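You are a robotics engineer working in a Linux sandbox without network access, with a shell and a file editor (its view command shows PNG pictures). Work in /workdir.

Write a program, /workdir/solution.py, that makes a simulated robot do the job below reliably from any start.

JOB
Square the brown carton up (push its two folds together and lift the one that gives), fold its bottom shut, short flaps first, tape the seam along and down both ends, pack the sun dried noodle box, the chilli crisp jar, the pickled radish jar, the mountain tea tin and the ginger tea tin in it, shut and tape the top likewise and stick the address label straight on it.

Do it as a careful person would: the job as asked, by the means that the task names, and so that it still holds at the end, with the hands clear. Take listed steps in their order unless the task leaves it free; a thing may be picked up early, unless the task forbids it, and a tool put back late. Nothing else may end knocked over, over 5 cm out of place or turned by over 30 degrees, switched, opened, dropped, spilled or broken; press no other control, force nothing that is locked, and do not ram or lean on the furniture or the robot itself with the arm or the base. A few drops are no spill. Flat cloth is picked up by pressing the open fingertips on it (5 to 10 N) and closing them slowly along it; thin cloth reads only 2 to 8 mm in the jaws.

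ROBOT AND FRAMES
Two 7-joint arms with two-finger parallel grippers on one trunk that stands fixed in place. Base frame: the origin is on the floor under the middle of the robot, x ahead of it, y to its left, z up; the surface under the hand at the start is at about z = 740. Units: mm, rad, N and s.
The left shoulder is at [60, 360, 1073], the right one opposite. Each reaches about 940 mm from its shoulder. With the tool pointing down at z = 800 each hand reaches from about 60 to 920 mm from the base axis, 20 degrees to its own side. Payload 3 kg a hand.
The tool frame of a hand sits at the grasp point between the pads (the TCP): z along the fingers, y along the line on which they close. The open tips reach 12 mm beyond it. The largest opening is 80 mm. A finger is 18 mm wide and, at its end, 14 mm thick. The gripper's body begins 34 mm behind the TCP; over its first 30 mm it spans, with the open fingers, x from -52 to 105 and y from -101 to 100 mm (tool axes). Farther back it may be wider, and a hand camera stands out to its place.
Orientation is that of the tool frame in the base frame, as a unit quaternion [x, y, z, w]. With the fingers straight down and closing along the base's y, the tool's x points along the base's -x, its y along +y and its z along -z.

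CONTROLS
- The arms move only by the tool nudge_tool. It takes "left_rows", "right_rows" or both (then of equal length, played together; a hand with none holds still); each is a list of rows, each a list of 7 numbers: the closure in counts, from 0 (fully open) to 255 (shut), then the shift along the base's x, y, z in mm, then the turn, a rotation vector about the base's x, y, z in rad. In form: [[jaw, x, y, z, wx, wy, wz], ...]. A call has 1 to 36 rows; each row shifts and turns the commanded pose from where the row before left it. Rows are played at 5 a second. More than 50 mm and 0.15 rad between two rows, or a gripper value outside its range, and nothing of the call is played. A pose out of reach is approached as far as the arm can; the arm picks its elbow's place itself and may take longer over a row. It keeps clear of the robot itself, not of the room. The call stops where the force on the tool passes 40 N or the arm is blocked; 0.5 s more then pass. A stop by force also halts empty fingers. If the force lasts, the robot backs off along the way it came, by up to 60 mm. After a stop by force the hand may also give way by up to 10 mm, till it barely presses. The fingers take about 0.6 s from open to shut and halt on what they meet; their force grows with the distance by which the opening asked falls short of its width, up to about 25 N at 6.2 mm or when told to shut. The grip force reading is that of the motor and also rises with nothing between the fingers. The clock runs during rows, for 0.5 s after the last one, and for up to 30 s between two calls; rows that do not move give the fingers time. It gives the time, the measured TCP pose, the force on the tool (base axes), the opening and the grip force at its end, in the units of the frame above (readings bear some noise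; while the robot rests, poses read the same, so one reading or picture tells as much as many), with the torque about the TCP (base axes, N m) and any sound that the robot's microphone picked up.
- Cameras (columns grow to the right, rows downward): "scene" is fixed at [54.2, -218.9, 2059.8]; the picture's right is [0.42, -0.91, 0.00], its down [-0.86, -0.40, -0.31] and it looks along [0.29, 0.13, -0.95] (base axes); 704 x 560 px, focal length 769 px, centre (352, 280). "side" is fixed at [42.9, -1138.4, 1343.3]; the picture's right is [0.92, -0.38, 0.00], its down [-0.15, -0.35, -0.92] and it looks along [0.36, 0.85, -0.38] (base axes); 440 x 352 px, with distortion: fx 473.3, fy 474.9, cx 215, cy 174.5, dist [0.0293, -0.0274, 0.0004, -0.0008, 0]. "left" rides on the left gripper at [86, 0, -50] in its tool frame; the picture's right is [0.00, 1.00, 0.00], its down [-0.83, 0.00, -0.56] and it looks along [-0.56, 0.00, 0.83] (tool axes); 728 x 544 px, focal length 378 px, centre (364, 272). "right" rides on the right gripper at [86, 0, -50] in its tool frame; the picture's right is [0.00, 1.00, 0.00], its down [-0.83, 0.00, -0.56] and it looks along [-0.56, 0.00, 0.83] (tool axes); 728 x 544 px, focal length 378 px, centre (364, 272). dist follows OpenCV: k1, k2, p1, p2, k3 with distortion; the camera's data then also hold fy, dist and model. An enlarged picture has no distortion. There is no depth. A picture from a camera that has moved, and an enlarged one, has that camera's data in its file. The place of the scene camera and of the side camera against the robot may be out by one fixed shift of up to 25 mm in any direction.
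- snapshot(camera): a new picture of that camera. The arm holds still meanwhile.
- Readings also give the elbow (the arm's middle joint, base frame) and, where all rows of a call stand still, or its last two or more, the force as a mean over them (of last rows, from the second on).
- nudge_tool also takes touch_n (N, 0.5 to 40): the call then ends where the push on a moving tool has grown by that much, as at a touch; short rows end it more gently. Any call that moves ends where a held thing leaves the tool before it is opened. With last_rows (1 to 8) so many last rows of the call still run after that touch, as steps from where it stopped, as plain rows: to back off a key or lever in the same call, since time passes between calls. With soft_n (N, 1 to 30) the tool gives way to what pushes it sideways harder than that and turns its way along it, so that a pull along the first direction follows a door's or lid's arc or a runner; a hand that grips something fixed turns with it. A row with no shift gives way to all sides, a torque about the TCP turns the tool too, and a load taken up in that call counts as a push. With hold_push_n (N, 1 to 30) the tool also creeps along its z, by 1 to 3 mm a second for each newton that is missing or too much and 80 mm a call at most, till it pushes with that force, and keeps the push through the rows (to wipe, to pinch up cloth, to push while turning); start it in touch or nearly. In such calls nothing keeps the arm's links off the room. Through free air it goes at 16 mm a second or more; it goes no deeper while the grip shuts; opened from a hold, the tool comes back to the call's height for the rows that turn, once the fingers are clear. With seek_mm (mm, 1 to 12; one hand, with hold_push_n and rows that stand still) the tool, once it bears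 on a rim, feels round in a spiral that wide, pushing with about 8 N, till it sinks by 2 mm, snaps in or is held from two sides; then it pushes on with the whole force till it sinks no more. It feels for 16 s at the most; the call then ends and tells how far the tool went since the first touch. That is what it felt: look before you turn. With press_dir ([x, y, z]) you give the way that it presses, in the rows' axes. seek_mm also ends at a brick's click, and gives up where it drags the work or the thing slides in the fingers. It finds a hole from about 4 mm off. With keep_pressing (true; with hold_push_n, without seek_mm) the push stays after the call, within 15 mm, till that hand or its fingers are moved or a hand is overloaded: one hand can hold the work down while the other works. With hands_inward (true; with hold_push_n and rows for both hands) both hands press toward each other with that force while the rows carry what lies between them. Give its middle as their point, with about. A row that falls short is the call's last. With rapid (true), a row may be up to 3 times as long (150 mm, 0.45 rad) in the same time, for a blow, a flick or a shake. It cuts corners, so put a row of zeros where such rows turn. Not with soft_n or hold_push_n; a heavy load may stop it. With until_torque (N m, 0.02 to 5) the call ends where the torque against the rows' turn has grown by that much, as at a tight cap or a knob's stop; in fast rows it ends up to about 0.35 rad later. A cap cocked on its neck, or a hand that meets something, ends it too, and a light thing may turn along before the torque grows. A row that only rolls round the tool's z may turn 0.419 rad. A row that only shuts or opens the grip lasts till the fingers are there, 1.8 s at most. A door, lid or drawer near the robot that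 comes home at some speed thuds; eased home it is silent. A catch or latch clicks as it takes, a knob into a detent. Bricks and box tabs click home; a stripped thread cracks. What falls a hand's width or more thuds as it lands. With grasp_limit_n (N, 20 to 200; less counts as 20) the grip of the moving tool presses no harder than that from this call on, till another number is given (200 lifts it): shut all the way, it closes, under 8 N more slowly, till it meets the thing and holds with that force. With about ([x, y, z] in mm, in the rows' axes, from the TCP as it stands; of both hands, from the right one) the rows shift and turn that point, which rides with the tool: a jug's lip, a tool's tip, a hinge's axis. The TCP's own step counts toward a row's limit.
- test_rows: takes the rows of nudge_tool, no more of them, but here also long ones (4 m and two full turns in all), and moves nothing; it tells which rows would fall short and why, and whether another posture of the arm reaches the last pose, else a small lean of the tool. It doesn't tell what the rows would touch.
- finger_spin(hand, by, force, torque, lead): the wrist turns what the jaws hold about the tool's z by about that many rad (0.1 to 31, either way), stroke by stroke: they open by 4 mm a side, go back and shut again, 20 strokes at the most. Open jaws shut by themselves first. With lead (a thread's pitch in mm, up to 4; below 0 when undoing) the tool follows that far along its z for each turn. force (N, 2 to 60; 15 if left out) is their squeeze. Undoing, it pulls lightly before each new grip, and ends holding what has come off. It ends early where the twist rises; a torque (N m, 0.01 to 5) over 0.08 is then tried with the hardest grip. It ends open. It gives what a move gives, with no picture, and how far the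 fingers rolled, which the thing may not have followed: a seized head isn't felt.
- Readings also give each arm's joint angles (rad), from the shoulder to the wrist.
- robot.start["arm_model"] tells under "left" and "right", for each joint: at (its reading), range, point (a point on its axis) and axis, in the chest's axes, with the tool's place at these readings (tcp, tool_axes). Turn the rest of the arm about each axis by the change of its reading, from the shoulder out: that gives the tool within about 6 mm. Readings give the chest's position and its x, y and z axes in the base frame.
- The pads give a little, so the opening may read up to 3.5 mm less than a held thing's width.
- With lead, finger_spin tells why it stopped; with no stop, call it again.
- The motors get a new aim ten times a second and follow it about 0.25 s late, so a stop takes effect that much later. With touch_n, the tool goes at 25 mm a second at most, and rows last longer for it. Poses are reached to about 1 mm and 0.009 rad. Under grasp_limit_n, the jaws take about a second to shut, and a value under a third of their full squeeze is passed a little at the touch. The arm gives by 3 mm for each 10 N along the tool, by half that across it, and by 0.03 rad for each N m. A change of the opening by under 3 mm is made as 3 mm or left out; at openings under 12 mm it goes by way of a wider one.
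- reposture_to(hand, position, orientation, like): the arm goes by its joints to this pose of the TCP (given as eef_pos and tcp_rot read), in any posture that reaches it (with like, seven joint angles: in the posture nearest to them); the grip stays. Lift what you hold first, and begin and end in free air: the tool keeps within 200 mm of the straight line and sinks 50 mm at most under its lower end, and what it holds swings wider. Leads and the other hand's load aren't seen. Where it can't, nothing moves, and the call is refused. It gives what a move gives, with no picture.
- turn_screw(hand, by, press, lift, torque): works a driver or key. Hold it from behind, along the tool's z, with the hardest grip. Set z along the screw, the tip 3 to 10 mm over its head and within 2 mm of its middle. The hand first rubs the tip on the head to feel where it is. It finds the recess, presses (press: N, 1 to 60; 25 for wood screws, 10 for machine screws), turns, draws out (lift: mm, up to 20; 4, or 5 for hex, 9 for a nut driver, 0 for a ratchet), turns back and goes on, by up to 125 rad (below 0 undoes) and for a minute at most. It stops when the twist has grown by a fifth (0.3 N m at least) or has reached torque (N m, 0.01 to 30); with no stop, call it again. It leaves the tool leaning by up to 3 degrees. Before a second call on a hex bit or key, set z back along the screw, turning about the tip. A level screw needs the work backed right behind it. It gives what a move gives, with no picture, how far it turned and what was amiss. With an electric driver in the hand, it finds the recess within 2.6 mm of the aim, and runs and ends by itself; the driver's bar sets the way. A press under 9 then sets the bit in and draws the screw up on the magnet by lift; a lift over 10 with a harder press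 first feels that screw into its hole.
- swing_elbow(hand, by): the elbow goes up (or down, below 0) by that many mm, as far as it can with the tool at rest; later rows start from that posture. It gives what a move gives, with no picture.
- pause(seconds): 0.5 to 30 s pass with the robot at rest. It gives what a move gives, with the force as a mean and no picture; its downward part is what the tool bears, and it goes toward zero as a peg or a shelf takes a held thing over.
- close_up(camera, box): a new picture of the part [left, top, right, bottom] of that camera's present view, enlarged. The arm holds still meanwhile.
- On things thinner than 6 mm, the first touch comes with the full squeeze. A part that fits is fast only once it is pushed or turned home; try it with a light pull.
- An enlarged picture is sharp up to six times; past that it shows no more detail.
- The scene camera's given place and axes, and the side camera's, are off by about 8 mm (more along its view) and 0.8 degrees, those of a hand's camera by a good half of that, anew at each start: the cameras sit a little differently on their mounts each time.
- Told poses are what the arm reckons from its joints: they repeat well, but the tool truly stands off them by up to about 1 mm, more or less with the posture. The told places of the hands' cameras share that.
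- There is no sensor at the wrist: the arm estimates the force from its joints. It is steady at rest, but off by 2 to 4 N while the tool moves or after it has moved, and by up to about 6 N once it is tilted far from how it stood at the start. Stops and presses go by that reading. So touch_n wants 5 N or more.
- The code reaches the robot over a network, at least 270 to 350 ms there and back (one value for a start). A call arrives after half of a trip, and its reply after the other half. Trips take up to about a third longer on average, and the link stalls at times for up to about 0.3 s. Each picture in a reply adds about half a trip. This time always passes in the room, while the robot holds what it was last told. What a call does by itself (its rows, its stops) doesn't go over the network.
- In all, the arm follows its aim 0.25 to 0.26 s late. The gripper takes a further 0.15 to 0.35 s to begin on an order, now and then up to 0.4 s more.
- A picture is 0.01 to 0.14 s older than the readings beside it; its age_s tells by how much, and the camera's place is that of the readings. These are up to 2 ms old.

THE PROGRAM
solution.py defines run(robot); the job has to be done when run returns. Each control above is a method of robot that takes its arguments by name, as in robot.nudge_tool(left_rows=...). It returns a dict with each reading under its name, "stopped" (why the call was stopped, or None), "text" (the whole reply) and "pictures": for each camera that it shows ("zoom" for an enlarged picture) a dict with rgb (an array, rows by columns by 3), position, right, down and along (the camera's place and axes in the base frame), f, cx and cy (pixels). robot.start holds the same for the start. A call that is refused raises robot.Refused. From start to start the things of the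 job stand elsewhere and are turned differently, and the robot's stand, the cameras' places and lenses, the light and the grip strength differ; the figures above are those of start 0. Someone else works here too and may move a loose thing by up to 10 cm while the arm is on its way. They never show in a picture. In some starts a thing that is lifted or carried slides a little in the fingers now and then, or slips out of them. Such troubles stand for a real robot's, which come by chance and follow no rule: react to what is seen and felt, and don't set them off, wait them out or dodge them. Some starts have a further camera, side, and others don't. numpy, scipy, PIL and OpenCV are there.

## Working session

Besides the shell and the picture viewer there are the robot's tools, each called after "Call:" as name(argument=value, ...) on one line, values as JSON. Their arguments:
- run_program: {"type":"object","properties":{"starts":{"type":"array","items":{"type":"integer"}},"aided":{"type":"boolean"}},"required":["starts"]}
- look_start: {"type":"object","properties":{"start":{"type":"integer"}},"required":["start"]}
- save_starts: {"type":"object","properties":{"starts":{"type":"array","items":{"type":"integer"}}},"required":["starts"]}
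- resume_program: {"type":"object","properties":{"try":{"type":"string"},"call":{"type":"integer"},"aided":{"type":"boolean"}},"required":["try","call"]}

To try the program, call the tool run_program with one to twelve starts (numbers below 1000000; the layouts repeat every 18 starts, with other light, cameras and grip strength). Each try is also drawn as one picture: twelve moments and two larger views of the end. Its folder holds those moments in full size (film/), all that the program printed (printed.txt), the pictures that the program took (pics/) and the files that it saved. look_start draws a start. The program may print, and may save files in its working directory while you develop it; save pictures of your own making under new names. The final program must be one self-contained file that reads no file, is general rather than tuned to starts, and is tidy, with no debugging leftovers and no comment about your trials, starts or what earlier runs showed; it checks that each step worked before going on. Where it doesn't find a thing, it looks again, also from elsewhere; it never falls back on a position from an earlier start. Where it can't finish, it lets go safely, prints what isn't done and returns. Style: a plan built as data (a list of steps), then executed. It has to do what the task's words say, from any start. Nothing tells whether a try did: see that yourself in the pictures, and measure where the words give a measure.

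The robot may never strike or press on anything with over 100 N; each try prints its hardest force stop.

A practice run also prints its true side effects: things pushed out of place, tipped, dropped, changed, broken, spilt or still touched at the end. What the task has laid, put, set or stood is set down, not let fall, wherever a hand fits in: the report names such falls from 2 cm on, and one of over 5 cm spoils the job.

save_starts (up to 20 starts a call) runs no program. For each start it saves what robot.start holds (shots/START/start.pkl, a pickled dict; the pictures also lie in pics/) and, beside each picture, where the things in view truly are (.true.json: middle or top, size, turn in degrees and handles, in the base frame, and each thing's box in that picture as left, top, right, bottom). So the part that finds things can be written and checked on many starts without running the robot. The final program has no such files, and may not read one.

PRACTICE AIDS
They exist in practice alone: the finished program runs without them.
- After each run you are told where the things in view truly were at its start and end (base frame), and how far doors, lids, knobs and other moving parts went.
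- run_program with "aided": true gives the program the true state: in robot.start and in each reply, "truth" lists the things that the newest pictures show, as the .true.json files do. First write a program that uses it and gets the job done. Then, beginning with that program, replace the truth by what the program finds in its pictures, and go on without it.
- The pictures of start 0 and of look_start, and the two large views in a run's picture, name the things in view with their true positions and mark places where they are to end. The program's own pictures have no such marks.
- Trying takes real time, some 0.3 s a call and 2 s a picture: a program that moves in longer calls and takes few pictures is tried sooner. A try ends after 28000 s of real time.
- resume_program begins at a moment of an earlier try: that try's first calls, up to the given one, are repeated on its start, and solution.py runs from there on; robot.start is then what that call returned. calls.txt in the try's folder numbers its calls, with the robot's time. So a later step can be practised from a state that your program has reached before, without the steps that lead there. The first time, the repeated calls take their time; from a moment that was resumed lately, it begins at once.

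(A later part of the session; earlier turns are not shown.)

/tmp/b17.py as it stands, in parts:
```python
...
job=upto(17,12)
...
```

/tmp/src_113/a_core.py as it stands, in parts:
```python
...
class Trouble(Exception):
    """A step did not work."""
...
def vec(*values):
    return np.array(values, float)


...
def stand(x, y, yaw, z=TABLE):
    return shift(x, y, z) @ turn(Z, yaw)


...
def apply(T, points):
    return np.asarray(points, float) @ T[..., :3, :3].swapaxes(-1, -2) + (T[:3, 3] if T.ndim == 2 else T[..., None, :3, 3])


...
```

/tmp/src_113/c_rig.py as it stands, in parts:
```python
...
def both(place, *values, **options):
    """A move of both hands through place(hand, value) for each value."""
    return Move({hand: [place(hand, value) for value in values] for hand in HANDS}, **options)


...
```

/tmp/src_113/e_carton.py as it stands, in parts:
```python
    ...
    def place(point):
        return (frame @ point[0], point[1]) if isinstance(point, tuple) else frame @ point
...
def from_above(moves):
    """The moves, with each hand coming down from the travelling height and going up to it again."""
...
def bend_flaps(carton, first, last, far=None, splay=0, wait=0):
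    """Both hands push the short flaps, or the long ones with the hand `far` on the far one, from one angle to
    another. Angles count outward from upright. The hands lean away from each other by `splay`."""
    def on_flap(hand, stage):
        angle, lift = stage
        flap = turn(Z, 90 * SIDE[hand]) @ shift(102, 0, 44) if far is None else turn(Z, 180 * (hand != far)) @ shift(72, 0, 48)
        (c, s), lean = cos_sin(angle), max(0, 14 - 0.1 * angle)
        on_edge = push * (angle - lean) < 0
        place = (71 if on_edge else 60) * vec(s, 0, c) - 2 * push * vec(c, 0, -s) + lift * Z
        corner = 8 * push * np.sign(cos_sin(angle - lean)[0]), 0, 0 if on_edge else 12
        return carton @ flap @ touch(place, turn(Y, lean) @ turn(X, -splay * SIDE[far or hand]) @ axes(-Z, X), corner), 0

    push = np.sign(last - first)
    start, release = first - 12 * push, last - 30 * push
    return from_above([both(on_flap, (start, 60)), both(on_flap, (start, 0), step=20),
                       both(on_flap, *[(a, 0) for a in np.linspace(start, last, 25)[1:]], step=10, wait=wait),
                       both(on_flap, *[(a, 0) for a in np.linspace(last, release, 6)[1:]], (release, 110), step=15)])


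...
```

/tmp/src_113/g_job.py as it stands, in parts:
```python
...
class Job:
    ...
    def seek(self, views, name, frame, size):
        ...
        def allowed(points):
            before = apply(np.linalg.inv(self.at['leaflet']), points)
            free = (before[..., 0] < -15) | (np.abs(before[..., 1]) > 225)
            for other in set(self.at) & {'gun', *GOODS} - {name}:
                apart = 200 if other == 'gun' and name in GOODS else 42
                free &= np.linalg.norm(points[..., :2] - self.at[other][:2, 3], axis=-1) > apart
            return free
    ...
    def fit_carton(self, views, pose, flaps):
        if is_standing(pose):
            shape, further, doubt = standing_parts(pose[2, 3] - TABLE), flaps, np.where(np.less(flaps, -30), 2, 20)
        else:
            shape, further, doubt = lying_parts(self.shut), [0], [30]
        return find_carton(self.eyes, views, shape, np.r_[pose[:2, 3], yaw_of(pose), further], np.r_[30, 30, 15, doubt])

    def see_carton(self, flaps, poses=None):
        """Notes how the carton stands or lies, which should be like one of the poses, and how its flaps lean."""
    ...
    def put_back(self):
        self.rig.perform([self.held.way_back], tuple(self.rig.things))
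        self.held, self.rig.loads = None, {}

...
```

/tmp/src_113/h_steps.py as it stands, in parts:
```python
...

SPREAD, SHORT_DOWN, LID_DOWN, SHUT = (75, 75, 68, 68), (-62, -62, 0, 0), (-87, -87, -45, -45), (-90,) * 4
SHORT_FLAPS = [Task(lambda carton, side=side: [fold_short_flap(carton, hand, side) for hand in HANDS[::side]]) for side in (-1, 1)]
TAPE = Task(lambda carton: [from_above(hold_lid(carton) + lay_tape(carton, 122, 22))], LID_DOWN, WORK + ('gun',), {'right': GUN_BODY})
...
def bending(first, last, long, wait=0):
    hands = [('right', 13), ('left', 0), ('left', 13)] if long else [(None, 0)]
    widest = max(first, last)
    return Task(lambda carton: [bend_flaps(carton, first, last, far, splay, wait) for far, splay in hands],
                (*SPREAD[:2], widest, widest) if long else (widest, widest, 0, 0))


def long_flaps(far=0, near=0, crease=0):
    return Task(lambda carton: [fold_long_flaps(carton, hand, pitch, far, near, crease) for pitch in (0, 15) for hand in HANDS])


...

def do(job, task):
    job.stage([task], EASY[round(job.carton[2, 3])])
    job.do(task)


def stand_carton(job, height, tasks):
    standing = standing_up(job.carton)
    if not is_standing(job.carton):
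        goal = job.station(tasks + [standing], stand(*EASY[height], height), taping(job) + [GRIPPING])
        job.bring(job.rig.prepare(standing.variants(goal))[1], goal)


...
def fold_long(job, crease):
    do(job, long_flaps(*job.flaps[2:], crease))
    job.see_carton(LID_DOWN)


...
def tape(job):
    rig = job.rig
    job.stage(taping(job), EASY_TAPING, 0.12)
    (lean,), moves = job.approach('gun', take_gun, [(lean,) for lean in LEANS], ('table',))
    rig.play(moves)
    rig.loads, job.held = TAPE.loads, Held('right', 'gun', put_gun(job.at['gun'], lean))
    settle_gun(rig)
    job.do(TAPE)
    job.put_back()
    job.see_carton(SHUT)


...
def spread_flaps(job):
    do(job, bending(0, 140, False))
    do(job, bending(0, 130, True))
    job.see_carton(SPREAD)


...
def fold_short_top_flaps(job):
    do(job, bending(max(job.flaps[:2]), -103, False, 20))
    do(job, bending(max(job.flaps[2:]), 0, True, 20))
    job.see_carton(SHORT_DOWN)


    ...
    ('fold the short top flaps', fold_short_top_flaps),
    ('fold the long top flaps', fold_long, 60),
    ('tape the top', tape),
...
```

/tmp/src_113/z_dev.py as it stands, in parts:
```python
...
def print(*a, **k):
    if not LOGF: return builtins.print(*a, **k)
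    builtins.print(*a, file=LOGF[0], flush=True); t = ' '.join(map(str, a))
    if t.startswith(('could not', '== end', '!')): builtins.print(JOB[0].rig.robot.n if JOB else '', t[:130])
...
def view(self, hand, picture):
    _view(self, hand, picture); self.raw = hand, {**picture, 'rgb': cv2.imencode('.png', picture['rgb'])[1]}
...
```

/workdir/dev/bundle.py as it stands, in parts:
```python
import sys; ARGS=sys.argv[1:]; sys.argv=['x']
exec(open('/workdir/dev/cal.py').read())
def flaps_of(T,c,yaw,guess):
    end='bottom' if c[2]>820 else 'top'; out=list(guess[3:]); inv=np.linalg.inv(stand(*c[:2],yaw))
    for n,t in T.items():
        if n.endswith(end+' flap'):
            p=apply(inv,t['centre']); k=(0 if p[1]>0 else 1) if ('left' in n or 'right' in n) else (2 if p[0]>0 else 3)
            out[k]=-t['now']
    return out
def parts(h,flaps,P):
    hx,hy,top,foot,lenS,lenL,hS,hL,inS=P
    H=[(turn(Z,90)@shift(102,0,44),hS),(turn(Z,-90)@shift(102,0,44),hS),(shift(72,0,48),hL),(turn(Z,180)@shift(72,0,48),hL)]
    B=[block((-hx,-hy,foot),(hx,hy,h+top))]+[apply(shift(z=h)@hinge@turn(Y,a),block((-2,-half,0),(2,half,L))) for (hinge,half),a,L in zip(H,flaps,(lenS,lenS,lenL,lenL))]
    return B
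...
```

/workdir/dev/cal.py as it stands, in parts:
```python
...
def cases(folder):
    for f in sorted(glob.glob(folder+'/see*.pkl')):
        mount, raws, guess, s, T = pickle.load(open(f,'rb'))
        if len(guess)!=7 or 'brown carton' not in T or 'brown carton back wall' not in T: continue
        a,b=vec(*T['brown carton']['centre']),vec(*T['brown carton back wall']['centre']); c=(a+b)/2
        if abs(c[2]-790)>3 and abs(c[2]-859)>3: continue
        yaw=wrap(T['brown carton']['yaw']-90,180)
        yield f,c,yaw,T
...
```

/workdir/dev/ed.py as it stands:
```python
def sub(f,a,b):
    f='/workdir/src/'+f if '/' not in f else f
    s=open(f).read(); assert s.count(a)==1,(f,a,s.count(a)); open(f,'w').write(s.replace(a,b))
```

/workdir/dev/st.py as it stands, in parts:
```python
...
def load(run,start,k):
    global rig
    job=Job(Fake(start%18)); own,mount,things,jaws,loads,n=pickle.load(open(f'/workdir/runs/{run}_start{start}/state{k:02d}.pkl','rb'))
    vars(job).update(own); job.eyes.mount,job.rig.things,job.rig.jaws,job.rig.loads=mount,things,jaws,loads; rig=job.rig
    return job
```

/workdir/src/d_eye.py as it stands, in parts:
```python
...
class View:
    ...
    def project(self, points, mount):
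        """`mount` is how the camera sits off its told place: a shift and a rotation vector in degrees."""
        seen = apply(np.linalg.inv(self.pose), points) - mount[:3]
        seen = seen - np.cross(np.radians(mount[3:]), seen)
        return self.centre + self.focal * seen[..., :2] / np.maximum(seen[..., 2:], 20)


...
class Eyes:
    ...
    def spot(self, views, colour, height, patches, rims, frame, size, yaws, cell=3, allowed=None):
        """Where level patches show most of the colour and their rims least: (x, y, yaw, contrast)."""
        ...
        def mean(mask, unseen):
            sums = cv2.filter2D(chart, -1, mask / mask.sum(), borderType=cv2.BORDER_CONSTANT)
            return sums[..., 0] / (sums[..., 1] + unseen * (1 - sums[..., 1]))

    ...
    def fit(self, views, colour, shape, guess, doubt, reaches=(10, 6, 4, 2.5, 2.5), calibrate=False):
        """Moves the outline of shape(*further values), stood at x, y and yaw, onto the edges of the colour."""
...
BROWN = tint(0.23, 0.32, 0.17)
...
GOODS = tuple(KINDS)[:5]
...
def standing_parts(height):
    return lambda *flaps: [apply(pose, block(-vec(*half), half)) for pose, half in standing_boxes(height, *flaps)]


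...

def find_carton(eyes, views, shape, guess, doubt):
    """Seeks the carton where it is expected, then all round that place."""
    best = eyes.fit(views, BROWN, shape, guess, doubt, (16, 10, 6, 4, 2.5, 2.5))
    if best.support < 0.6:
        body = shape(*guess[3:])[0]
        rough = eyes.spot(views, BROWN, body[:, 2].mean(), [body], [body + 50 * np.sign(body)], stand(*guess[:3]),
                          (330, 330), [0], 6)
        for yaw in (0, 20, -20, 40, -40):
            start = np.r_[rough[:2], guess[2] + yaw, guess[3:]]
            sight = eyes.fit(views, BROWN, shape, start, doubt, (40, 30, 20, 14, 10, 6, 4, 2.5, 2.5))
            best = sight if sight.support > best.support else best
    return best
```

```bash
cd /workdir && cat > /tmp/e.py <<'E'
exec(open('/workdir/dev/ed.py').read())
sub('g_job.py',"apart = 200 if other == 'gun' and name in GOODS else 42","apart = 200 if other == 'gun' and name in GOODS[1:] else 42")
sub('d_eye.py','''def find_carton(eyes, views, shape, guess, doubt):''','''def flap_angles(eyes, views, shape, values):
    """The carton's values, with each flap turned to where its outline covers the most brown and the least else."""
    def cover(view, parts):
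        mask = np.zeros(view.open.shape, np.uint8)
        for part in parts:
            hull = cv2.convexHull(np.float32(view.project(apply(stand(*values[:3]), part), eyes.mount[view.hand])))
            cv2.fillConvexPoly(mask, np.int32(hull), 1)
        return mask > 0

    values, gains = values.copy(), [(BROWN(view.tone) - 0.7) * view.open for view in views]
    for k in (2, 3, 0, 1) * 2:
        parts, angles = shape(*values[3:]), np.r_[values[3 + k], -85:120:10]
        free = [gain * ~cover(view, parts[:k + 1] + parts[k + 2:]) for view, gain in zip(views, gains)]
        scores = [sum(gain[cover(view, [shape(*[angle] * 4)[k + 1]])].sum() for view, gain in zip(views, free)) for angle in angles]
        values[3 + k] = angles[np.argmax(scores - 1.5 * np.abs(angles - angles[0]) - 60 * (angles != angles[0]))]
    return values


def find_carton(eyes, views, shape, guess, doubt):''')
E
python3 /tmp/e.py; cat > dev/refit2.py <<'E'
import sys; ARGS=sys.argv[1:]; sys.argv=['x']
exec(open('/workdir/dev/bundle.py').read().split('def parts')[0].replace('ARGS=sys.argv[1:];',''))
for folder in ARGS:
    for f,c,yaw,T in cases(folder):
        eyes,V,rgbs,guess,s,T=load(f)
        if len(V)>2: continue
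        shape=standing_parts(round(c[2])-740); dbt=lambda g: np.r_[30,30,15,np.where(g[3:]<-30,2,20)]
        s=find_carton(eyes,V,shape,guess,dbt(guess)); t0=time.time()
        g=flap_angles(eyes,V,shape,s.values); t0=time.time()-t0
        true=flaps_of(T,c,yaw,s.values); s2=s
        if (g!=s.values).any(): s2=find_carton(eyes,V,shape,g,dbt(g))
        if (g!=s.values).any() or np.abs(np.maximum(s2.values[3:],-45)-np.maximum(true,-45)).max()>8:
            print(f[5:],s.values[3:].round(),'s%.2f'%s.support,'->',g[3:].round(),'->',s2.values[3:].round(),'s%.2f'%s2.support,'true',np.round(true),'d',(s2.values[:2]-c[:2]).round(),'%.1fs'%t0,flush=True)
E
(OMP_NUM_THREADS=1 python3 dev/refit2.py runs/113_start* > /tmp/o1 2>&1 &  OMP_NUM_THREADS=1 python3 dev/refit2.py runs/109_start* runs/10[0-8]* > /tmp/o2 2>&1; wait; cat /tmp/o1 /tmp/o2)
```

```text
113_start72/see610.pkl [74. 73. 70. 67.] s0.97 -> [74. 73. 70. 65.] -> [74. 73. 70. 67.] s0.97 true [73. 73. 67. 68.] d [ 0. -0.] 0.1s
113_start72/see641.pkl [74. 73. 70. 67.] s0.97 -> [74. 73. 70. 65.] -> [74. 73. 70. 67.] s0.97 true [73. 73. 67. 68.] d [-0. -0.] 0.1s
113_start72/see671.pkl [74. 73. 70. 67.] s0.96 -> [74. 73. 70. 65.] -> [74. 73. 70. 67.] s0.96 true [73. 73. 67. 68.] d [ 0. -0.] 0.1s
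113_start72/see701.pkl [75. 73. 70. 67.] s0.96 -> [75. 73. 70. 65.] -> [75. 73. 70. 67.] s0.95 true [73. 73. 67. 68.] d [ 0. -0.] 0.1s
113_start73/see530.pkl [71. 72. 69. 67.] s0.96 -> [71. 72. 69. 65.] -> [71. 72. 68. 67.] s0.96 true [73. 73. 68. 68.] d [-0.  1.] 0.1s
113_start73/see560.pkl [72. 72. 69. 67.] s0.96 -> [72. 72. 69. 65.] -> [72. 72. 69. 67.] s0.96 true [73. 73. 68. 68.] d [0. 1.] 0.1s
113_start73/see588.pkl [72. 72. 69. 67.] s0.96 -> [72. 72. 69. 65.] -> [72. 72. 68. 67.] s0.95 true [73. 74. 68. 68.] d [-0.  0.] 0.1s
113_start73/see614.pkl [72. 72. 69. 68.] s0.96 -> [72. 72. 69. 65.] -> [72. 72. 69. 68.] s0.96 true [73. 74. 68. 68.] d [0. 0.] 0.1s
113_start73/see713.pkl [-62. -62.  17.  18.] s0.78 -> [-62.  75.  17.  18.] -> [-62.  72.  17.  18.] s0.93 true [-48.  73.  19.  20.] d [-0.  1.] 0.1s
113_start73/see760.pkl [-87. -87. -37. -44.] s0.71 -> [-87.  95. -37. -35.] -> [-87.  92. -37. -33.] s0.95 true [-86.  91. -36. -34.] d [0. 1.] 0.1s
113_start73/see784.pkl [-87. -87. -37. -45.] s0.70 -> [-87. 105. -37. -35.] -> [-87.  98. -37. -33.] s0.92 true [-86.  99. -36. -33.] d [-0.  1.] 0.1s
113_start73/see857.pkl [-90. -90. -90. -90.] s0.71 -> [-90. 105. -90. -90.] -> [-90. 103. -90. -90.] s0.88 true [-90. 103. -90. -90.] d [-1.  1.] 0.1s
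113_start73/see906.pkl [-90. -90. -90. -90.] s0.70 -> [-90. 105. -90. -90.] -> [-90. 103. -90. -90.] s0.88 true [-90. 103. -90. -90.] d [-1.  1.] 0.1s
113_start73/see931.pkl [-90. -90. -90. -90.] s0.71 -> [-90. 105. -90. -90.] -> [-90. 103. -90. -90.] s0.88 true [-90. 103. -90. -90.] d [-0.  1.] 0.1s
113_start76/see348.pkl [ 1.  0. -2.  0.] s0.72 -> [ 1.  0. -2. -5.] -> [ 1.  0. -2.  0.] s0.72 true [-0.  0. -0. -0.] d [-1. -1.] 0.1s
113_start76/see603.pkl [73. 72. 70. 66.] s0.92 -> [73. 72. 70. 65.] -> [73. 72. 70. 66.] s0.92 true [73. 73. 67. 68.] d [-1.  0.] 0.1s
113_start76/see717.pkl [74. 73. 71. 66.] s0.93 -> [74. 73. 71. 65.] -> [74. 73. 71. 66.] s0.93 true [74. 73. 67. 68.] d [-1. -0.] 0.1s
113_start76/see789.pkl [-62. -62.  18. -15.] s0.82 -> [-62. -62.  18. -85.] -> [-62. -62.  18. -86.] s0.89 true [-48. -48.  19.  20.] d [-2. -1.] 0.1s
113_start76/see830.pkl [-63. -62. -29. -14.] s0.72 -> [-63. -62. -29.  15.] -> [-63. -63. -29.  19.] s0.89 true [-81. -86. -28.  20.] d [-1. -1.] 0.1s
113_start76/see878.pkl [-87. -87. -41. -39.] s0.86 -> [-87. -87. -85. -39.] -> [-87. -87. -87. -36.] s0.93 true [-87. -87. -36. -36.] d [-0. -1.] 0.1s
113_start76/see903.pkl [-87. -87. -37. -36.] s0.94 -> [-87. -87. -85. -36.] -> [-87. -87. -87. -35.] s0.94 true [-87. -87. -36. -35.] d [-0. -0.] 0.1s
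113_start78/see550.pkl [77. 71. 69. 67.] s0.98 -> [77. 71. 69. 65.] -> [77. 71. 69. 67.] s0.98 true [77. 71. 68. 67.] d [ 1. -1.] 0.1s
113_start78/see606.pkl [77. 71. 69. 67.] s0.98 -> [77. 71. 69. 65.] -> [77. 71. 69. 67.] s0.98 true [77. 72. 67. 67.] d [ 1. -1.] 0.1s
113_start78/see638.pkl [77. 71. 69. 66.] s0.97 -> [77. 71. 69. 65.] -> [77. 71. 69. 66.] s0.97 true [77. 72. 67. 67.] d [-0. -1.] 0.1s
113_start78/see663.pkl [78. 71. 69. 66.] s0.98 -> [78. 71. 69. 65.] -> [77. 71. 69. 66.] s0.98 true [77. 72. 67. 67.] d [ 0. -1.] 0.1s
113_start78/see693.pkl [78. 71. 69. 66.] s0.98 -> [78. 71. 69. 65.] -> [78. 71. 69. 66.] s0.98 true [77. 72. 67. 67.] d [ 0. -1.] 0.1s
113_start78/see726.pkl [78. 97. 69. 67.] s0.80 -> [ 78. -45.  69.  65.] -> [ 78. -45.  69.  67.] s0.96 true [ 77. -53.  67.  67.] d [ 1. -1.] 0.1s
113_start78/see771.pkl [-62. -62.  21.   4.] s0.69 -> [ 75. -62.  21.  15.] -> [ 77. -62.  21.  17.] s0.93 true [ 77. -53.  21.  18.] d [-1. -1.] 0.1s
113_start78/see801.pkl [-62. -62.  22.  -3.] s0.34 -> [-15. -25.  22. -45.] -> [-13. -21.  22. -45.] s0.45 true [ 76. -53.  21.  18.] d [ 1. 32.] 0.1s
113_start78/see834.pkl [-62. -62.  21.  -4.] s0.35 -> [-25. -15.  85. -45.] -> [-30.  -3.  80. -45.] s0.40 true [ 76. -53.  21.  18.] d [ 3. 58.] 0.1s
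113_start78/see867.pkl [-62. -62.  21.  -3.] s0.34 -> [-15. -25.  85. -45.] -> [-17. -18.  80. -45.] s0.38 true [ 76. -53.  21.  18.] d [ 1. 37.] 0.1s
113_start81/see524.pkl [73. 72. 70. 67.] s0.88 -> [73. 72. 70. 65.] -> [73. 72. 70. 67.] s0.88 true [73. 72. 67. 67.] d [ 1. -0.] 0.1s
113_start81/see556.pkl [73. 72. 69. 67.] s0.87 -> [73. 72. 69. 65.] -> [73. 71. 69. 67.] s0.87 true [73. 72. 67. 67.] d [ 1. -0.] 0.1s
113_start81/see587.pkl [73. 72. 70. 67.] s0.87 -> [73. 72. 70. 65.] -> [72. 72. 70. 67.] s0.87 true [73. 72. 67. 67.] d [ 1. -0.] 0.1s
113_start81/see618.pkl [73. 71. 69. 67.] s0.88 -> [73. 71. 69. 65.] -> [73. 71. 69. 67.] s0.88 true [73. 72. 67. 67.] d [ 1. -0.] 0.1s
113_start83/see276.pkl [-4.  0. -3. -3.] s0.79 -> [ -4.   0.  -3. -25.] -> [ -4.   0.  -3. -37.] s0.80 true [-0.  0.  0. -0.] d [2. 0.] 0.1s
113_start83/see377.pkl [-63. -63. -51. -52.] s0.74 -> [-85. -85. -51. -52.] -> [-85. -85. -51. -52.] s0.82 true [-87. -87. -51. -51.] d [1. 2.] 0.1s
113_start83/see407.pkl [-63. -63. -51. -52.] s0.67 -> [-85. -85. -51. -52.] -> [-85. -85. -51. -53.] s0.76 true [-87. -87. -51. -51.] d [1. 2.] 0.1s
113_start83/see437.pkl [-63. -63. -51. -52.] s0.73 -> [-85. -85. -51. -55.] -> [-85. -85. -51. -53.] s0.81 true [-87. -87. -51. -51.] d [1. 2.] 0.1s
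113_start85/see531.pkl [73. 75. 70. 67.] s0.88 -> [73. 75. 70. 65.] -> [73. 75. 70. 67.] s0.88 true [72. 75. 67. 67.] d [0. 1.] 0.1s
113_start85/see563.pkl [73. 75. 71. 67.] s0.86 -> [73. 75. 71. 65.] -> [73. 75. 71. 67.] s0.86 true [72. 75. 67. 67.] d [0. 1.] 0.1s
113_start85/see625.pkl [73. 75. 71. 67.] s0.89 -> [73. 75. 71. 65.] -> [73. 75. 71. 67.] s0.89 true [72. 75. 67. 67.] d [1. 1.] 0.1s
109_start54/see375.pkl [ 1. -2. -2.  0.] s0.71 -> [  1.  -2.  -2. -15.] -> [ 1. -2. -2.  0.] s0.68 true [-0. -0.  0. -0.] d [ 0. -1.] 0.1s
109_start55/see412.pkl [-87. -87. -52. -50.] s0.66 -> [-87. -87. -85. -85.] -> [-87. -87. -84. -85.] s0.72 true [-90. -90. -90. -90.] d [-1. -1.] 0.1s
109_start55/see435.pkl [-87. -87. -52. -51.] s0.64 -> [-87. -87. -85. -85.] -> [-87. -87. -84. -86.] s0.70 true [-90. -90. -90. -90.] d [-2. -2.] 0.1s
109_start58/see294.pkl [ 2. -2. -2.  1.] s0.65 -> [ 2. -2. -2. -5.] -> [ 2. -2. -2.  1.] s0.65 true [-0.  0. -0. -0.] d [-1. -3.] 0.1s
109_start60/see292.pkl [-2.  1. -1. -0.] s0.84 -> [ -2.   1.  -1. -35.] -> [ -1.   1.  -1. -35.] s0.85 true [-0.  0. -0. -0.] d [ 1. -1.] 0.1s
109_start61/see450.pkl [-87. -87. -52. -50.] s0.69 -> [-87. -87. -85. -85.] -> [-87. -87. -84. -86.] s0.78 true [-90. -90. -90. -90.] d [1. 1.] 0.1s
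109_start61/see473.pkl [-87. -87. -54. -50.] s0.70 -> [-87. -87. -85. -85.] -> [-87. -87. -84. -85.] s0.75 true [-90. -90. -90. -90.] d [1. 1.] 0.1s
109_start61/see528.pkl [-87. -87. -54. -51.] s0.71 -> [-87. -87. -85. -85.] -> [-87. -87. -84. -86.] s0.76 true [-90. -90. -90. -90.] d [1. 1.] 0.1s
109_start61/see551.pkl [-87. -87. -54. -52.] s0.71 -> [-87. -87. -85. -85.] -> [-87. -87. -84. -86.] s0.76 true [-90. -90. -90. -90.] d [1. 1.] 0.1s
109_start65/see251.pkl [-3. -0. -2. -8.] s0.77 -> [-3. -0. -2. -8.] -> [-3. -0. -2. -8.] s0.77 true [-0.  0.  0. -0.] d [ 2. -1.] 0.1s
104_start47/see521.pkl [77. 76. 76. 67.] s0.84 -> [77. 76. 76. 65.] -> [77. 76. 76. 67.] s0.83 true [72. 73. 69. 67.] d [ 2. -3.] 0.1s
105_start47/see550.pkl [77. 76. 76. 67.] s0.85 -> [77. 76. 76. 65.] -> [77. 76. 76. 67.] s0.84 true [72. 73. 69. 67.] d [ 2. -3.] 0.1s
105_start47/see580.pkl [76. 77. 76. 67.] s0.84 -> [76. 77. 76. 65.] -> [76. 77. 76. 67.] s0.84 true [72. 73. 69. 67.] d [ 2. -3.] 0.1s
105_start47/see639.pkl [77. 77. 76. 67.] s0.84 -> [77. 77. 76. 65.] -> [77. 77. 76. 67.] s0.84 true [72. 73. 69. 67.] d [ 2. -3.] 0.1s
105_start47/see669.pkl [77. 77. 76. 67.] s0.83 -> [77. 77. 76. 65.] -> [77. 77. 76. 67.] s0.83 true [72. 73. 69. 67.] d [ 2. -3.] 0.1s
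105_start47/see716.pkl [-62. -62.  17.  22.] s0.62 -> [-62. -62.  17.  15.] -> [-62. -62.  17.  17.] s0.70 true [-49. -48.  19.  19.] d [ 0. -4.] 0.1s
105_start47/see760.pkl [-87. -87. -33. -45.] s0.63 -> [-87. -87. -33. -15.] -> [-87. -87. -33. -12.] s0.69 true [-83. -87. -30. -14.] d [ 2. -3.] 0.1s
105_start47/see784.pkl [-87. -87. -31. -45.] s0.68 -> [-87. -87. -31. -15.] -> [-87. -87. -31. -14.] s0.67 true [-83. -86. -30. -14.] d [ 1. -2.] 0.1s
107_start47/see777.pkl [-87. -87. -40. -41.] s0.71 -> [-87. -87. -85. -41.] -> [-87. -87. -88. -40.] s0.75 true [-87. -87. -35. -36.] d [ 0. -2.] 0.1s
```

```bash
cd /workdir && cat > /tmp/e.py <<'E'
exec(open('/workdir/dev/ed.py').read())
sub('d_eye.py','(BROWN(view.tone) - 0.7)','(BROWN(view.tone) - 0.5)')
sub('d_eye.py','np.argmax(scores - 1.5 * np.abs(angles - angles[0]) - 60 * (angles != angles[0]))','np.argmax(scores - 1.5 * np.abs(angles - angles[0]) - 150 * (angles != angles[0]))')
s=open('/workdir/src/d_eye.py').read(); s=s[:s.index('def find_carton(')]+'''def find_carton(eyes, views, shape, guess, doubt):
    """Seeks the carton where it is expected, then all round that place."""
    def fitted(start, reaches):
        sights = [eyes.fit(views, BROWN, shape, start, doubt, reaches + (10, 6, 4, 2.5, 2.5))]
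        if len(start) == 7:
            turned = flap_angles(eyes, views, shape, sights[0].values)
            sights += [eyes.fit(views, BROWN, shape, turned, doubt)] if any(turned != sights[0].values) else []
        return sights

    sights = fitted(guess, (16,))
    if max(sight.support for sight in sights) < 0.65:
        body = shape(*guess[3:])[0]
        rough = eyes.spot(views, BROWN, body[:, 2].mean(), [body], [body + 50 * np.sign(body)], stand(*guess[:3]),
                          (330, 330), [0], 6)
        starts = [(*rough[:2], guess[2] + yaw) for yaw in (0, 20, -20, 40, -40)]
        for start in starts + [guess[:3] + sign * offset for offset in (35 * X, 35 * Y) for sign in (1, -1)]:
            sights += fitted(np.r_[start, guess[3:]], (40, 30, 20, 14))
    return max(sights, key=lambda sight: sight.support)
'''
open('/workdir/src/d_eye.py','w').write(s)
sub('g_job.py','np.where(np.less(flaps, -30), 2, 20)','[5] * 4')
E
python3 /tmp/e.py; cat > dev/refit2.py <<'E'
import sys; ARGS=sys.argv[1:]; sys.argv=['x']
exec(open('/workdir/dev/bundle.py').read().split('def parts')[0].replace('ARGS=sys.argv[1:];',''))
SS=[]
for folder in ARGS:
    for f,c,yaw,T in cases(folder):
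        eyes,V,rgbs,guess,s,T=load(f)
        if len(V)>2: continue
        shape=standing_parts(round(c[2])-740)
        if c[2]<820 and tuple(guess[3:])==(-62,-62,0,0): guess[3:]=-50,-50,19,19
        t0=time.time(); s=find_carton(eyes,V,shape,guess,np.r_[30,30,15,[5]*4]); t0=time.time()-t0
        true=flaps_of(T,c,yaw,s.values); SS.append(s.support)
        if np.abs(s.values[3:]-guess[3:]).max()>25 or np.abs(np.maximum(s.values[3:],-45)-np.maximum(true,-45)).max()>8 or s.support<0.68:
            print(f[5:],guess[3:].round(),'->',s.values[3:].round(),'s%.2f'%s.support,'true',np.round(true),'d',(s.values[:2]-c[:2]).round(),'%.1fs'%t0,flush=True)
print(len(SS),np.percentile(SS,[0,5,50])*100)
E
(OMP_NUM_THREADS=1 python3 dev/refit2.py runs/113_start* > /tmp/o1 2>&1 &  OMP_NUM_THREADS=1 python3 dev/refit2.py runs/109_start* runs/10[0-8]* runs/11[012]* > /tmp/o2 2>&1; wait; cat /tmp/o1 /tmp/o2)
```

```text
113_start73/see713.pkl [-50. -50.  19.  19.] -> [-51.  72.  17.  18.] s0.93 true [-48.  73.  19.  20.] d [-0.  1.] 0.3s
113_start73/see760.pkl [-87. -87. -45. -45.] -> [-89.  92. -37. -33.] s0.95 true [-86.  91. -36. -34.] d [0. 1.] 0.3s
113_start73/see784.pkl [-87. -87. -38. -45.] -> [-88.  98. -37. -32.] s0.92 true [-86.  99. -36. -33.] d [-0.  0.] 0.3s
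113_start73/see857.pkl [-90. -90. -90. -90.] -> [-91. 103. -92. -87.] s0.88 true [-90. 103. -90. -90.] d [-1.  1.] 0.3s
113_start73/see906.pkl [-90. -90. -90. -90.] -> [-90. 103. -91. -87.] s0.88 true [-90. 103. -90. -90.] d [-1.  1.] 0.3s
113_start73/see931.pkl [-90. -90. -90. -90.] -> [-91. 103. -91. -86.] s0.88 true [-90. 103. -90. -90.] d [-0.  1.] 0.3s
113_start76/see830.pkl [-62. -62.  16. -13.] -> [-64. -64. -87.  19.] s0.73 true [-81. -86. -28.  20.] d [-1. -1.] 0.3s
113_start78/see726.pkl [78. 71. 71. 68.] -> [ 78. -45.  69.  67.] s0.96 true [ 77. -53.  67.  67.] d [ 1. -1.] 0.3s
113_start78/see771.pkl [-50. -50.  19.  19.] -> [ 77. -50.  21.  17.] s0.93 true [ 77. -53.  21.  18.] d [-1. -1.] 0.3s
113_start78/see801.pkl [-62. -62.  18.   6.] -> [ 77. -62.  21.  17.] s0.90 true [ 76. -53.  21.  18.] d [-1. -1.] 3.0s
113_start78/see834.pkl [-62. -62.  18.   6.] -> [ 77. -62.  21.  17.] s0.91 true [ 76. -53.  21.  18.] d [-1. -1.] 2.9s
113_start78/see867.pkl [-62. -62.  18.   6.] -> [ 77. -62.  21.  17.] s0.89 true [ 76. -53.  21.  18.] d [-1. -1.] 3.2s
113_start83/see377.pkl [-62. -62.  -3.   1.] -> [-85. -85. -51. -52.] s0.82 true [-87. -87. -51. -51.] d [1. 2.] 0.3s
113_start83/see407.pkl [-62. -62.  -3.   1.] -> [-85. -86. -51. -53.] s0.75 true [-87. -87. -51. -51.] d [1. 2.] 0.3s
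113_start83/see437.pkl [-62. -62.  -3.   1.] -> [-85. -86. -51. -53.] s0.81 true [-87. -87. -51. -51.] d [1. 2.] 0.3s
100 [71.3 75.4 88.1]
109_start55/see412.pkl [-87. -87. -51. -51.] -> [-81. -86. -83. -84.] s0.73 true [-90. -90. -90. -90.] d [-1. -2.] 0.3s
109_start55/see435.pkl [-87. -87. -52. -51.] -> [-82. -87. -82. -87.] s0.70 true [-90. -90. -90. -90.] d [-2. -2.] 0.3s
109_start61/see450.pkl [-87. -87. -51. -50.] -> [-88. -84. -82. -86.] s0.79 true [-90. -90. -90. -90.] d [1. 1.] 0.3s
109_start61/see473.pkl [-87. -87. -52. -50.] -> [-87. -84. -80. -84.] s0.77 true [-90. -90. -90. -90.] d [1. 1.] 0.3s
109_start61/see528.pkl [-87. -87. -53. -51.] -> [-88. -82. -81. -86.] s0.76 true [-90. -90. -90. -90.] d [1. 1.] 0.3s
109_start61/see551.pkl [-87. -87. -54. -52.] -> [-88. -83. -81. -87.] s0.76 true [-90. -90. -90. -90.] d [1. 1.] 0.3s
109_start63/see227.pkl [0. 0. 0. 0.] -> [-2.  1. -2.  1.] s0.67 true [-0.  0.  0. -0.] d [3. 1.] 0.2s
109_start66/see191.pkl [0. 0. 0. 0.] -> [-2.  4. -2.  0.] s0.67 true [-0.  0.  0. -0.] d [3. 2.] 0.2s
105_start47/see760.pkl [-87. -87. -45. -45.] -> [-88. -88. -33. -13.] s0.69 true [-83. -87. -30. -14.] d [ 2. -3.] 0.2s
105_start47/see784.pkl [-87. -87. -34. -45.] -> [-88. -88. -31. -16.] s0.66 true [-83. -86. -30. -14.] d [ 0. -2.] 0.2s
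83 [65.8 69.8 82.8]
```

```bash
cd /workdir && cat > /tmp/e.py <<'E'
exec(open('/workdir/dev/ed.py').read())
sub('e_carton.py','''        angle, lift = stage
        flap =''','''        angle, lift, back = stage
        flap =''')
sub('e_carton.py','''- 2 * push * vec(c, 0, -s) + lift * Z''','''- 2 * push * vec(c, 0, -s) + vec(-push * back, 0, lift)''')
sub('e_carton.py','''    return from_above([both(on_flap, (start, 60)), both(on_flap, (start, 0), step=20),
                       both(on_flap, *[(a, 0) for a in np.linspace(start, last, 25)[1:]], step=10, wait=wait),
                       both(on_flap, *[(a, 0) for a in np.linspace(last, release, 6)[1:]], (release, 110), step=15)])''',
'''    return from_above([both(on_flap, (start, 60, 9)), both(on_flap, (start, 0, 9), step=20),
                       both(on_flap, *[(a, 0, 0) for a in np.linspace(start, last, 25)], step=10, wait=wait),
                       both(on_flap, *[(a, 0, 0) for a in np.linspace(last, release, 6)[1:]], (release, 50, 0),
                            (max(release, 0), 110, 0), step=15)])''')
sub('h_steps.py','''SPREAD, SHORT_DOWN, LID_DOWN, SHUT = (75, 75, 68, 68), (-62, -62, 0, 0), (-87, -87, -45, -45), (-90,) * 4
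''','''SPREAD, SHORT_DOWN, SHORT_IN, LONG_UP = (75, 75, 68, 68), (-62, -62, 0, 0), (-50, -50, 68, 68), (-50, -50, 19, 19)
LID_DOWN, SHUT = (-87, -87, -45, -45), (-90,) * 4
''')
sub('h_steps.py','''def stand_carton(job, height, tasks):''','''def confirm(job, flaps):
    """Looks whether the flaps lean about as they should. Those that are to be folded in may lie lower."""
    job.see_carton(flaps)
    if any(seen > wanted + 25 or wanted > -30 and seen < wanted - 25 for seen, wanted in zip(job.flaps, flaps)):
        raise Trouble('the flaps lean at %d, %d, %d and %d degrees' % job.flaps)


def stand_carton(job, height, tasks):''')
sub('h_steps.py','''        do(job, task)
    job.see_carton(SHORT_DOWN)''','''        do(job, task)
    confirm(job, SHORT_DOWN)''')
sub('h_steps.py','''    do(job, long_flaps(*job.flaps[2:], crease))
    job.see_carton(LID_DOWN)''','''    do(job, long_flaps(*np.maximum(job.flaps[2:], -35), crease))
    confirm(job, LID_DOWN)''')
sub('h_steps.py','''    job.put_back()
    job.see_carton(SHUT)''','''    job.put_back()
    confirm(job, SHUT)''')
sub('h_steps.py','''    do(job, bending(0, 130, True))
    job.see_carton(SPREAD)''','''    do(job, bending(0, 130, True))
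    confirm(job, SPREAD)''')
sub('h_steps.py','''    do(job, bending(max(job.flaps[:2]), -103, False, 20))
    do(job, bending(max(job.flaps[2:]), 0, True, 20))
    job.see_carton(SHORT_DOWN)''','''    if max(job.flaps[:2]) > -25:
        do(job, bending(75, -103, False, 20))
        confirm(job, SHORT_IN)


def raise_long_top_flaps(job):
    if max(job.flaps[2:]) > 40:
        do(job, bending(68, 0, True, 20))
        confirm(job, LONG_UP)''')
sub('h_steps.py','''    ('fold the long top flaps',''','''    ('raise the long top flaps', raise_long_top_flaps),
    ('fold the long top flaps',''')
E
python3 /tmp/e.py; cat dev/dry.py; cat dev/lay.py | head -30; bash /tmp/d.sh 2 5 7 15 16
```

```text
"""dry run of the plan with perfect execution"""
exec(open('/workdir/dev/layouts.py').read())
from multiprocessing import Pool
NAMES={'chilli':'chilli jar','radish':'radish jar','mountain':'mountain tin','ginger':'ginger tin','noodle':'noodle box','gun':'gun','label':'label','leaflet':'leaflet','flat':'flat'}
def world(n):
    job=Job(Fake(n)); P=true_poses(n); P['gun']=P['gun']@shift(5.2)
    job.table,job.half_width=pickle.load(open(f'/tmp/table{n}.pkl','rb'))
    if abs(wrap(yaw_of(P['label'])-yaw_of(job.table)))>90: P['label']=P['label']@turn(Z,180)
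    for k,v in P.items(): job.note(NAMES[k],v)
    return job
LOG=[]
def _prepare(self, variants, touching=WORK, f=Rig.prepare):
    sc,i,_=self.choose(variants,touching,-9); LOG.append('%.2f'%sc)
    if sc<0.04 and i is not None:
        global rig; rig=self; why(variants[i],touching); sys.stdout.flush()
    return f(self,variants,touching)
Rig.prepare=_prepare; Rig.play=lambda s,m:None
Job.snap=lambda s,h:None; Job.track=lambda s,v,n,l=0:True; Job.see=lambda s,n:s.at[n]
Job.look_round=lambda s,*a:[]
def _fit(s,views,e,flaps):
    LOG.append('@%d,%d,%d'%(*e[:2,3],round(yaw_of(e)))); return Sight(np.r_[e[:2,3],yaw_of(e),flaps if is_standing(e) else [0]],1)
Job.fit_carton=_fit
Fake.snapshot=lambda s,camera:{'pictures':{camera:{'rgb':np.zeros((544,728,3))}}}
Rig.park=lambda s,h:None
def packed(job,name,seen=set()):
    was=(id(job),name) in seen; seen.add((id(job),name)); KEEPJ.append(job); return was
KEEPJ=[]
def see_label(job): return job.carton@stand(35,0,-90,LID)
def _draw(job):
    g=drawn_out(job)
    if g is not None:
        LOG.append('%.2f'%job.rig.choose([drag(h,job.at[NOODLES]@t,g@t,60) for h in HANDS for t in [shift(z=52)@turn(Z,y)@DOWN for y in (90,-90)]],WORK+(NOODLES,))[0]); job.note(NOODLES,g)
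def picture(n,job):
    im=base(n,False)
    for k,p in job.at.items():
        if 'jar' in k: cv2.circle(im,tuple(px(p[:3,3]).tolist()),10,(0,160,200),1)
        if 'tin' in k: rect(im,p,23.5,23.5,(0,140,0))
        if 'noodle' in k: rect(im,p,58,22,(255,0,0))
        if 'flat' in k: rect(im,p,118,169,(30,90,160))
    return im
def dry(n,last=99):
    job=world(n); out=[]; im=None; was=['']
    for k,(text,step,*args) in enumerate(PLAN[1:last],1):
        LOG.clear(); t0=time.time()
        try: (_draw if step is draw_out_noodles else step)(job,*args)
        except Trouble as e: out.append('%s FAIL %s %s'%(step.__name__,LOG,e)); break
        if step is choose_bench: LOG.append(str((np.linalg.inv(job.table)@job.bench)[:2,3].round().tolist()))
        if k==5: im=picture(n,job)
        L=[l for l in LOG if (l[0]=='@' and l!=was[0] and not was.__setitem__(0,l)) or l[0]=='[' or (l[0] not in '@[' and float(l)<0.16)]
        if L or time.time()-t0>30: out.append('%d%s %s%s'%(k,step.__name__[:7],' '.join(L),' (%.0fs)'%(time.time()-t0) if time.time()-t0>30 else ''))
    return '%d: '%n+'|'.join(out), picture(n,job) if im is None else im
if __name__=='__main__':
    last=int(sys.argv[1]); ns=[int(a) for a in sys.argv[2:]] or range(18)
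    with Pool(2) as p: R=p.starmap(dry,[(n,last) for n in ns],1)
    print('\n'.join(r[0] for r in R)); sheet([r[1] for r in R],'/workdir/pics/lay.png')
import json,glob,numpy as np,math,cv2
def truth(s):
    T={}
    for f in glob.glob(f'shots/{s}/pics/*.true.json'):
        d=json.load(open(f))
        for t in (d if isinstance(d,list) else d.get('things',d)): T[t['name']]=t
    return T
if __name__=='__main__':
    tiles=[]
    for s in range(18):
        T=truth(s)
        c=T.get('brown carton')
        if c is None:
            print(s,'no carton',list(T)); continue
        a=math.radians(c['yaw']+90); R=np.array([[math.cos(a),math.sin(a)],[-math.sin(a),math.cos(a)]])
        o=np.array(c['centre'][:2])+R.T@[0,-70]
        print(s,'flat centre',o.round(),'yaw',c['yaw']+90,end=' | ')
        im=np.full((500,760,3),255,np.uint8)
        def P(p): return (int(380-p[1]),int(380-p[0]))
        def box(cen,sz,yaw,col):
            y=math.radians(yaw)-a; u=np.array([math.cos(y),math.sin(y)]); v=np.array([-u[1],u[0]])
            q=R@(np.array(cen[:2])-o)
            cv2.polylines(im,[np.array([P(q+u*i*sz[0]/2+v*j*sz[1]/2) for i,j in((1,1),(1,-1),(-1,-1),(-1,1))])],True,col,2)
        box(o,[340,232],c['yaw'],(0,80,160))
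        for n,t in T.items():
            if 'brown' in n or 'centre' not in t: continue
            q=R@(np.array(t['centre'][:2])-o)
            print(n.split()[0],q.round().astype(int),round(t['yaw']-c['yaw']-90),end='; ')
            if 'jar' in n: cv2.circle(im,P(q),25,(0,160,200),2)
            else: box(t['centre'],t['size'],t['yaw'],(0,0,200) if 'gun' in n else (0,120,0) if 'tin' in n else (200,0,0) if 'noodle' in n else (90,90,90))
2: choose_bench FAIL [] there is no place to square the carton up
5: 1choose_ [170.0, 55.0]|clear_goods FAIL [] there is no room to put the goods aside
7: 1choose_ [140.0, 10.0]|clear_goods FAIL [] there is no room to put the goods aside
15: 1choose_ [110.0, 85.0]|clear_goods FAIL [] there is no room to put the goods aside
16: choose_bench FAIL [] there is no place to square the carton up
```

```bash
cd /workdir && cat dev/layouts.py && python3 dev/layouts.py >/dev/null 2>&1; ls -la pics/lay.png
```

```text
exec(open('/workdir/dev/off.py').read())
def canvas(table, half):
    im=np.full((330,400,3),255,np.uint8)
    return im
def px(p): # base frame -> picture, x up, y left; 0.42 px/mm
    p=np.asarray(p); return np.int32(np.round(np.stack([200-(p[...,1]+150)*0.4, 325-(p[...,0]-130)*0.4],-1)))
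def rect(im,pose,hx,hy,c,t=1):
    cv2.polylines(im,[px(apply(pose,[(-hx,-hy,0),(hx,-hy,0),(hx,hy,0),(-hx,hy,0)]))],True,c,t)
def base(n,goods=True):
    P=true_poses(n); table,half=pickle.load(open(f'/tmp/table{n}.pkl','rb')); im=canvas(table,half)
    rect(im,table@shift(350),350,half,(150,150,150))
    rect(im,P['leaflet']@shift(48),48,210,(0,0,0))
    rect(im,P['label']@shift(33),60,60,(60,60,60)); rect(im,P['label'],50,31,(200,0,200))
    g=P['gun']; cv2.circle(im,tuple(px(g[:3,3]).tolist()),20,(0,0,255),1); rect(im,g@shift(-125,-27),65,13,(0,0,255)); rect(im,g@shift(80,-45),40,28,(0,0,255))
    if goods:
        rect(im,P['flat'],118,169,(30,90,160))
        for k in('chilli','radish'): cv2.circle(im,tuple(px(P[k][:3,3]).tolist()),10,(0,160,200),1)
        for k in('mountain','ginger'): rect(im,P[k],23.5,23.5,(0,140,0))
        rect(im,P['noodle'],58,22,(255,0,0))
    cv2.putText(im,str(n),(3,15),0,.5,(0,0,0)); cv2.drawMarker(im,tuple(px([410,-160,0]).tolist()),(0,0,0),0,6)
    return im
def sheet(ims,out,cols=5):
    ims=list(ims)
    while len(ims)%cols: ims.append(np.zeros_like(ims[0]))
    cv2.imwrite(out,np.vstack([np.hstack(ims[i:i+cols]) for i in range(0,len(ims),cols)]))
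if __name__=='__main__' and len(sys.argv)>1 and sys.argv[1]=='draw': sheet([base(n) for n in range(18)],'/workdir/pics/lay.png')
-rw-r--r-- 1 agent agent 39537 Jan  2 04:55 pics/lay.png
```

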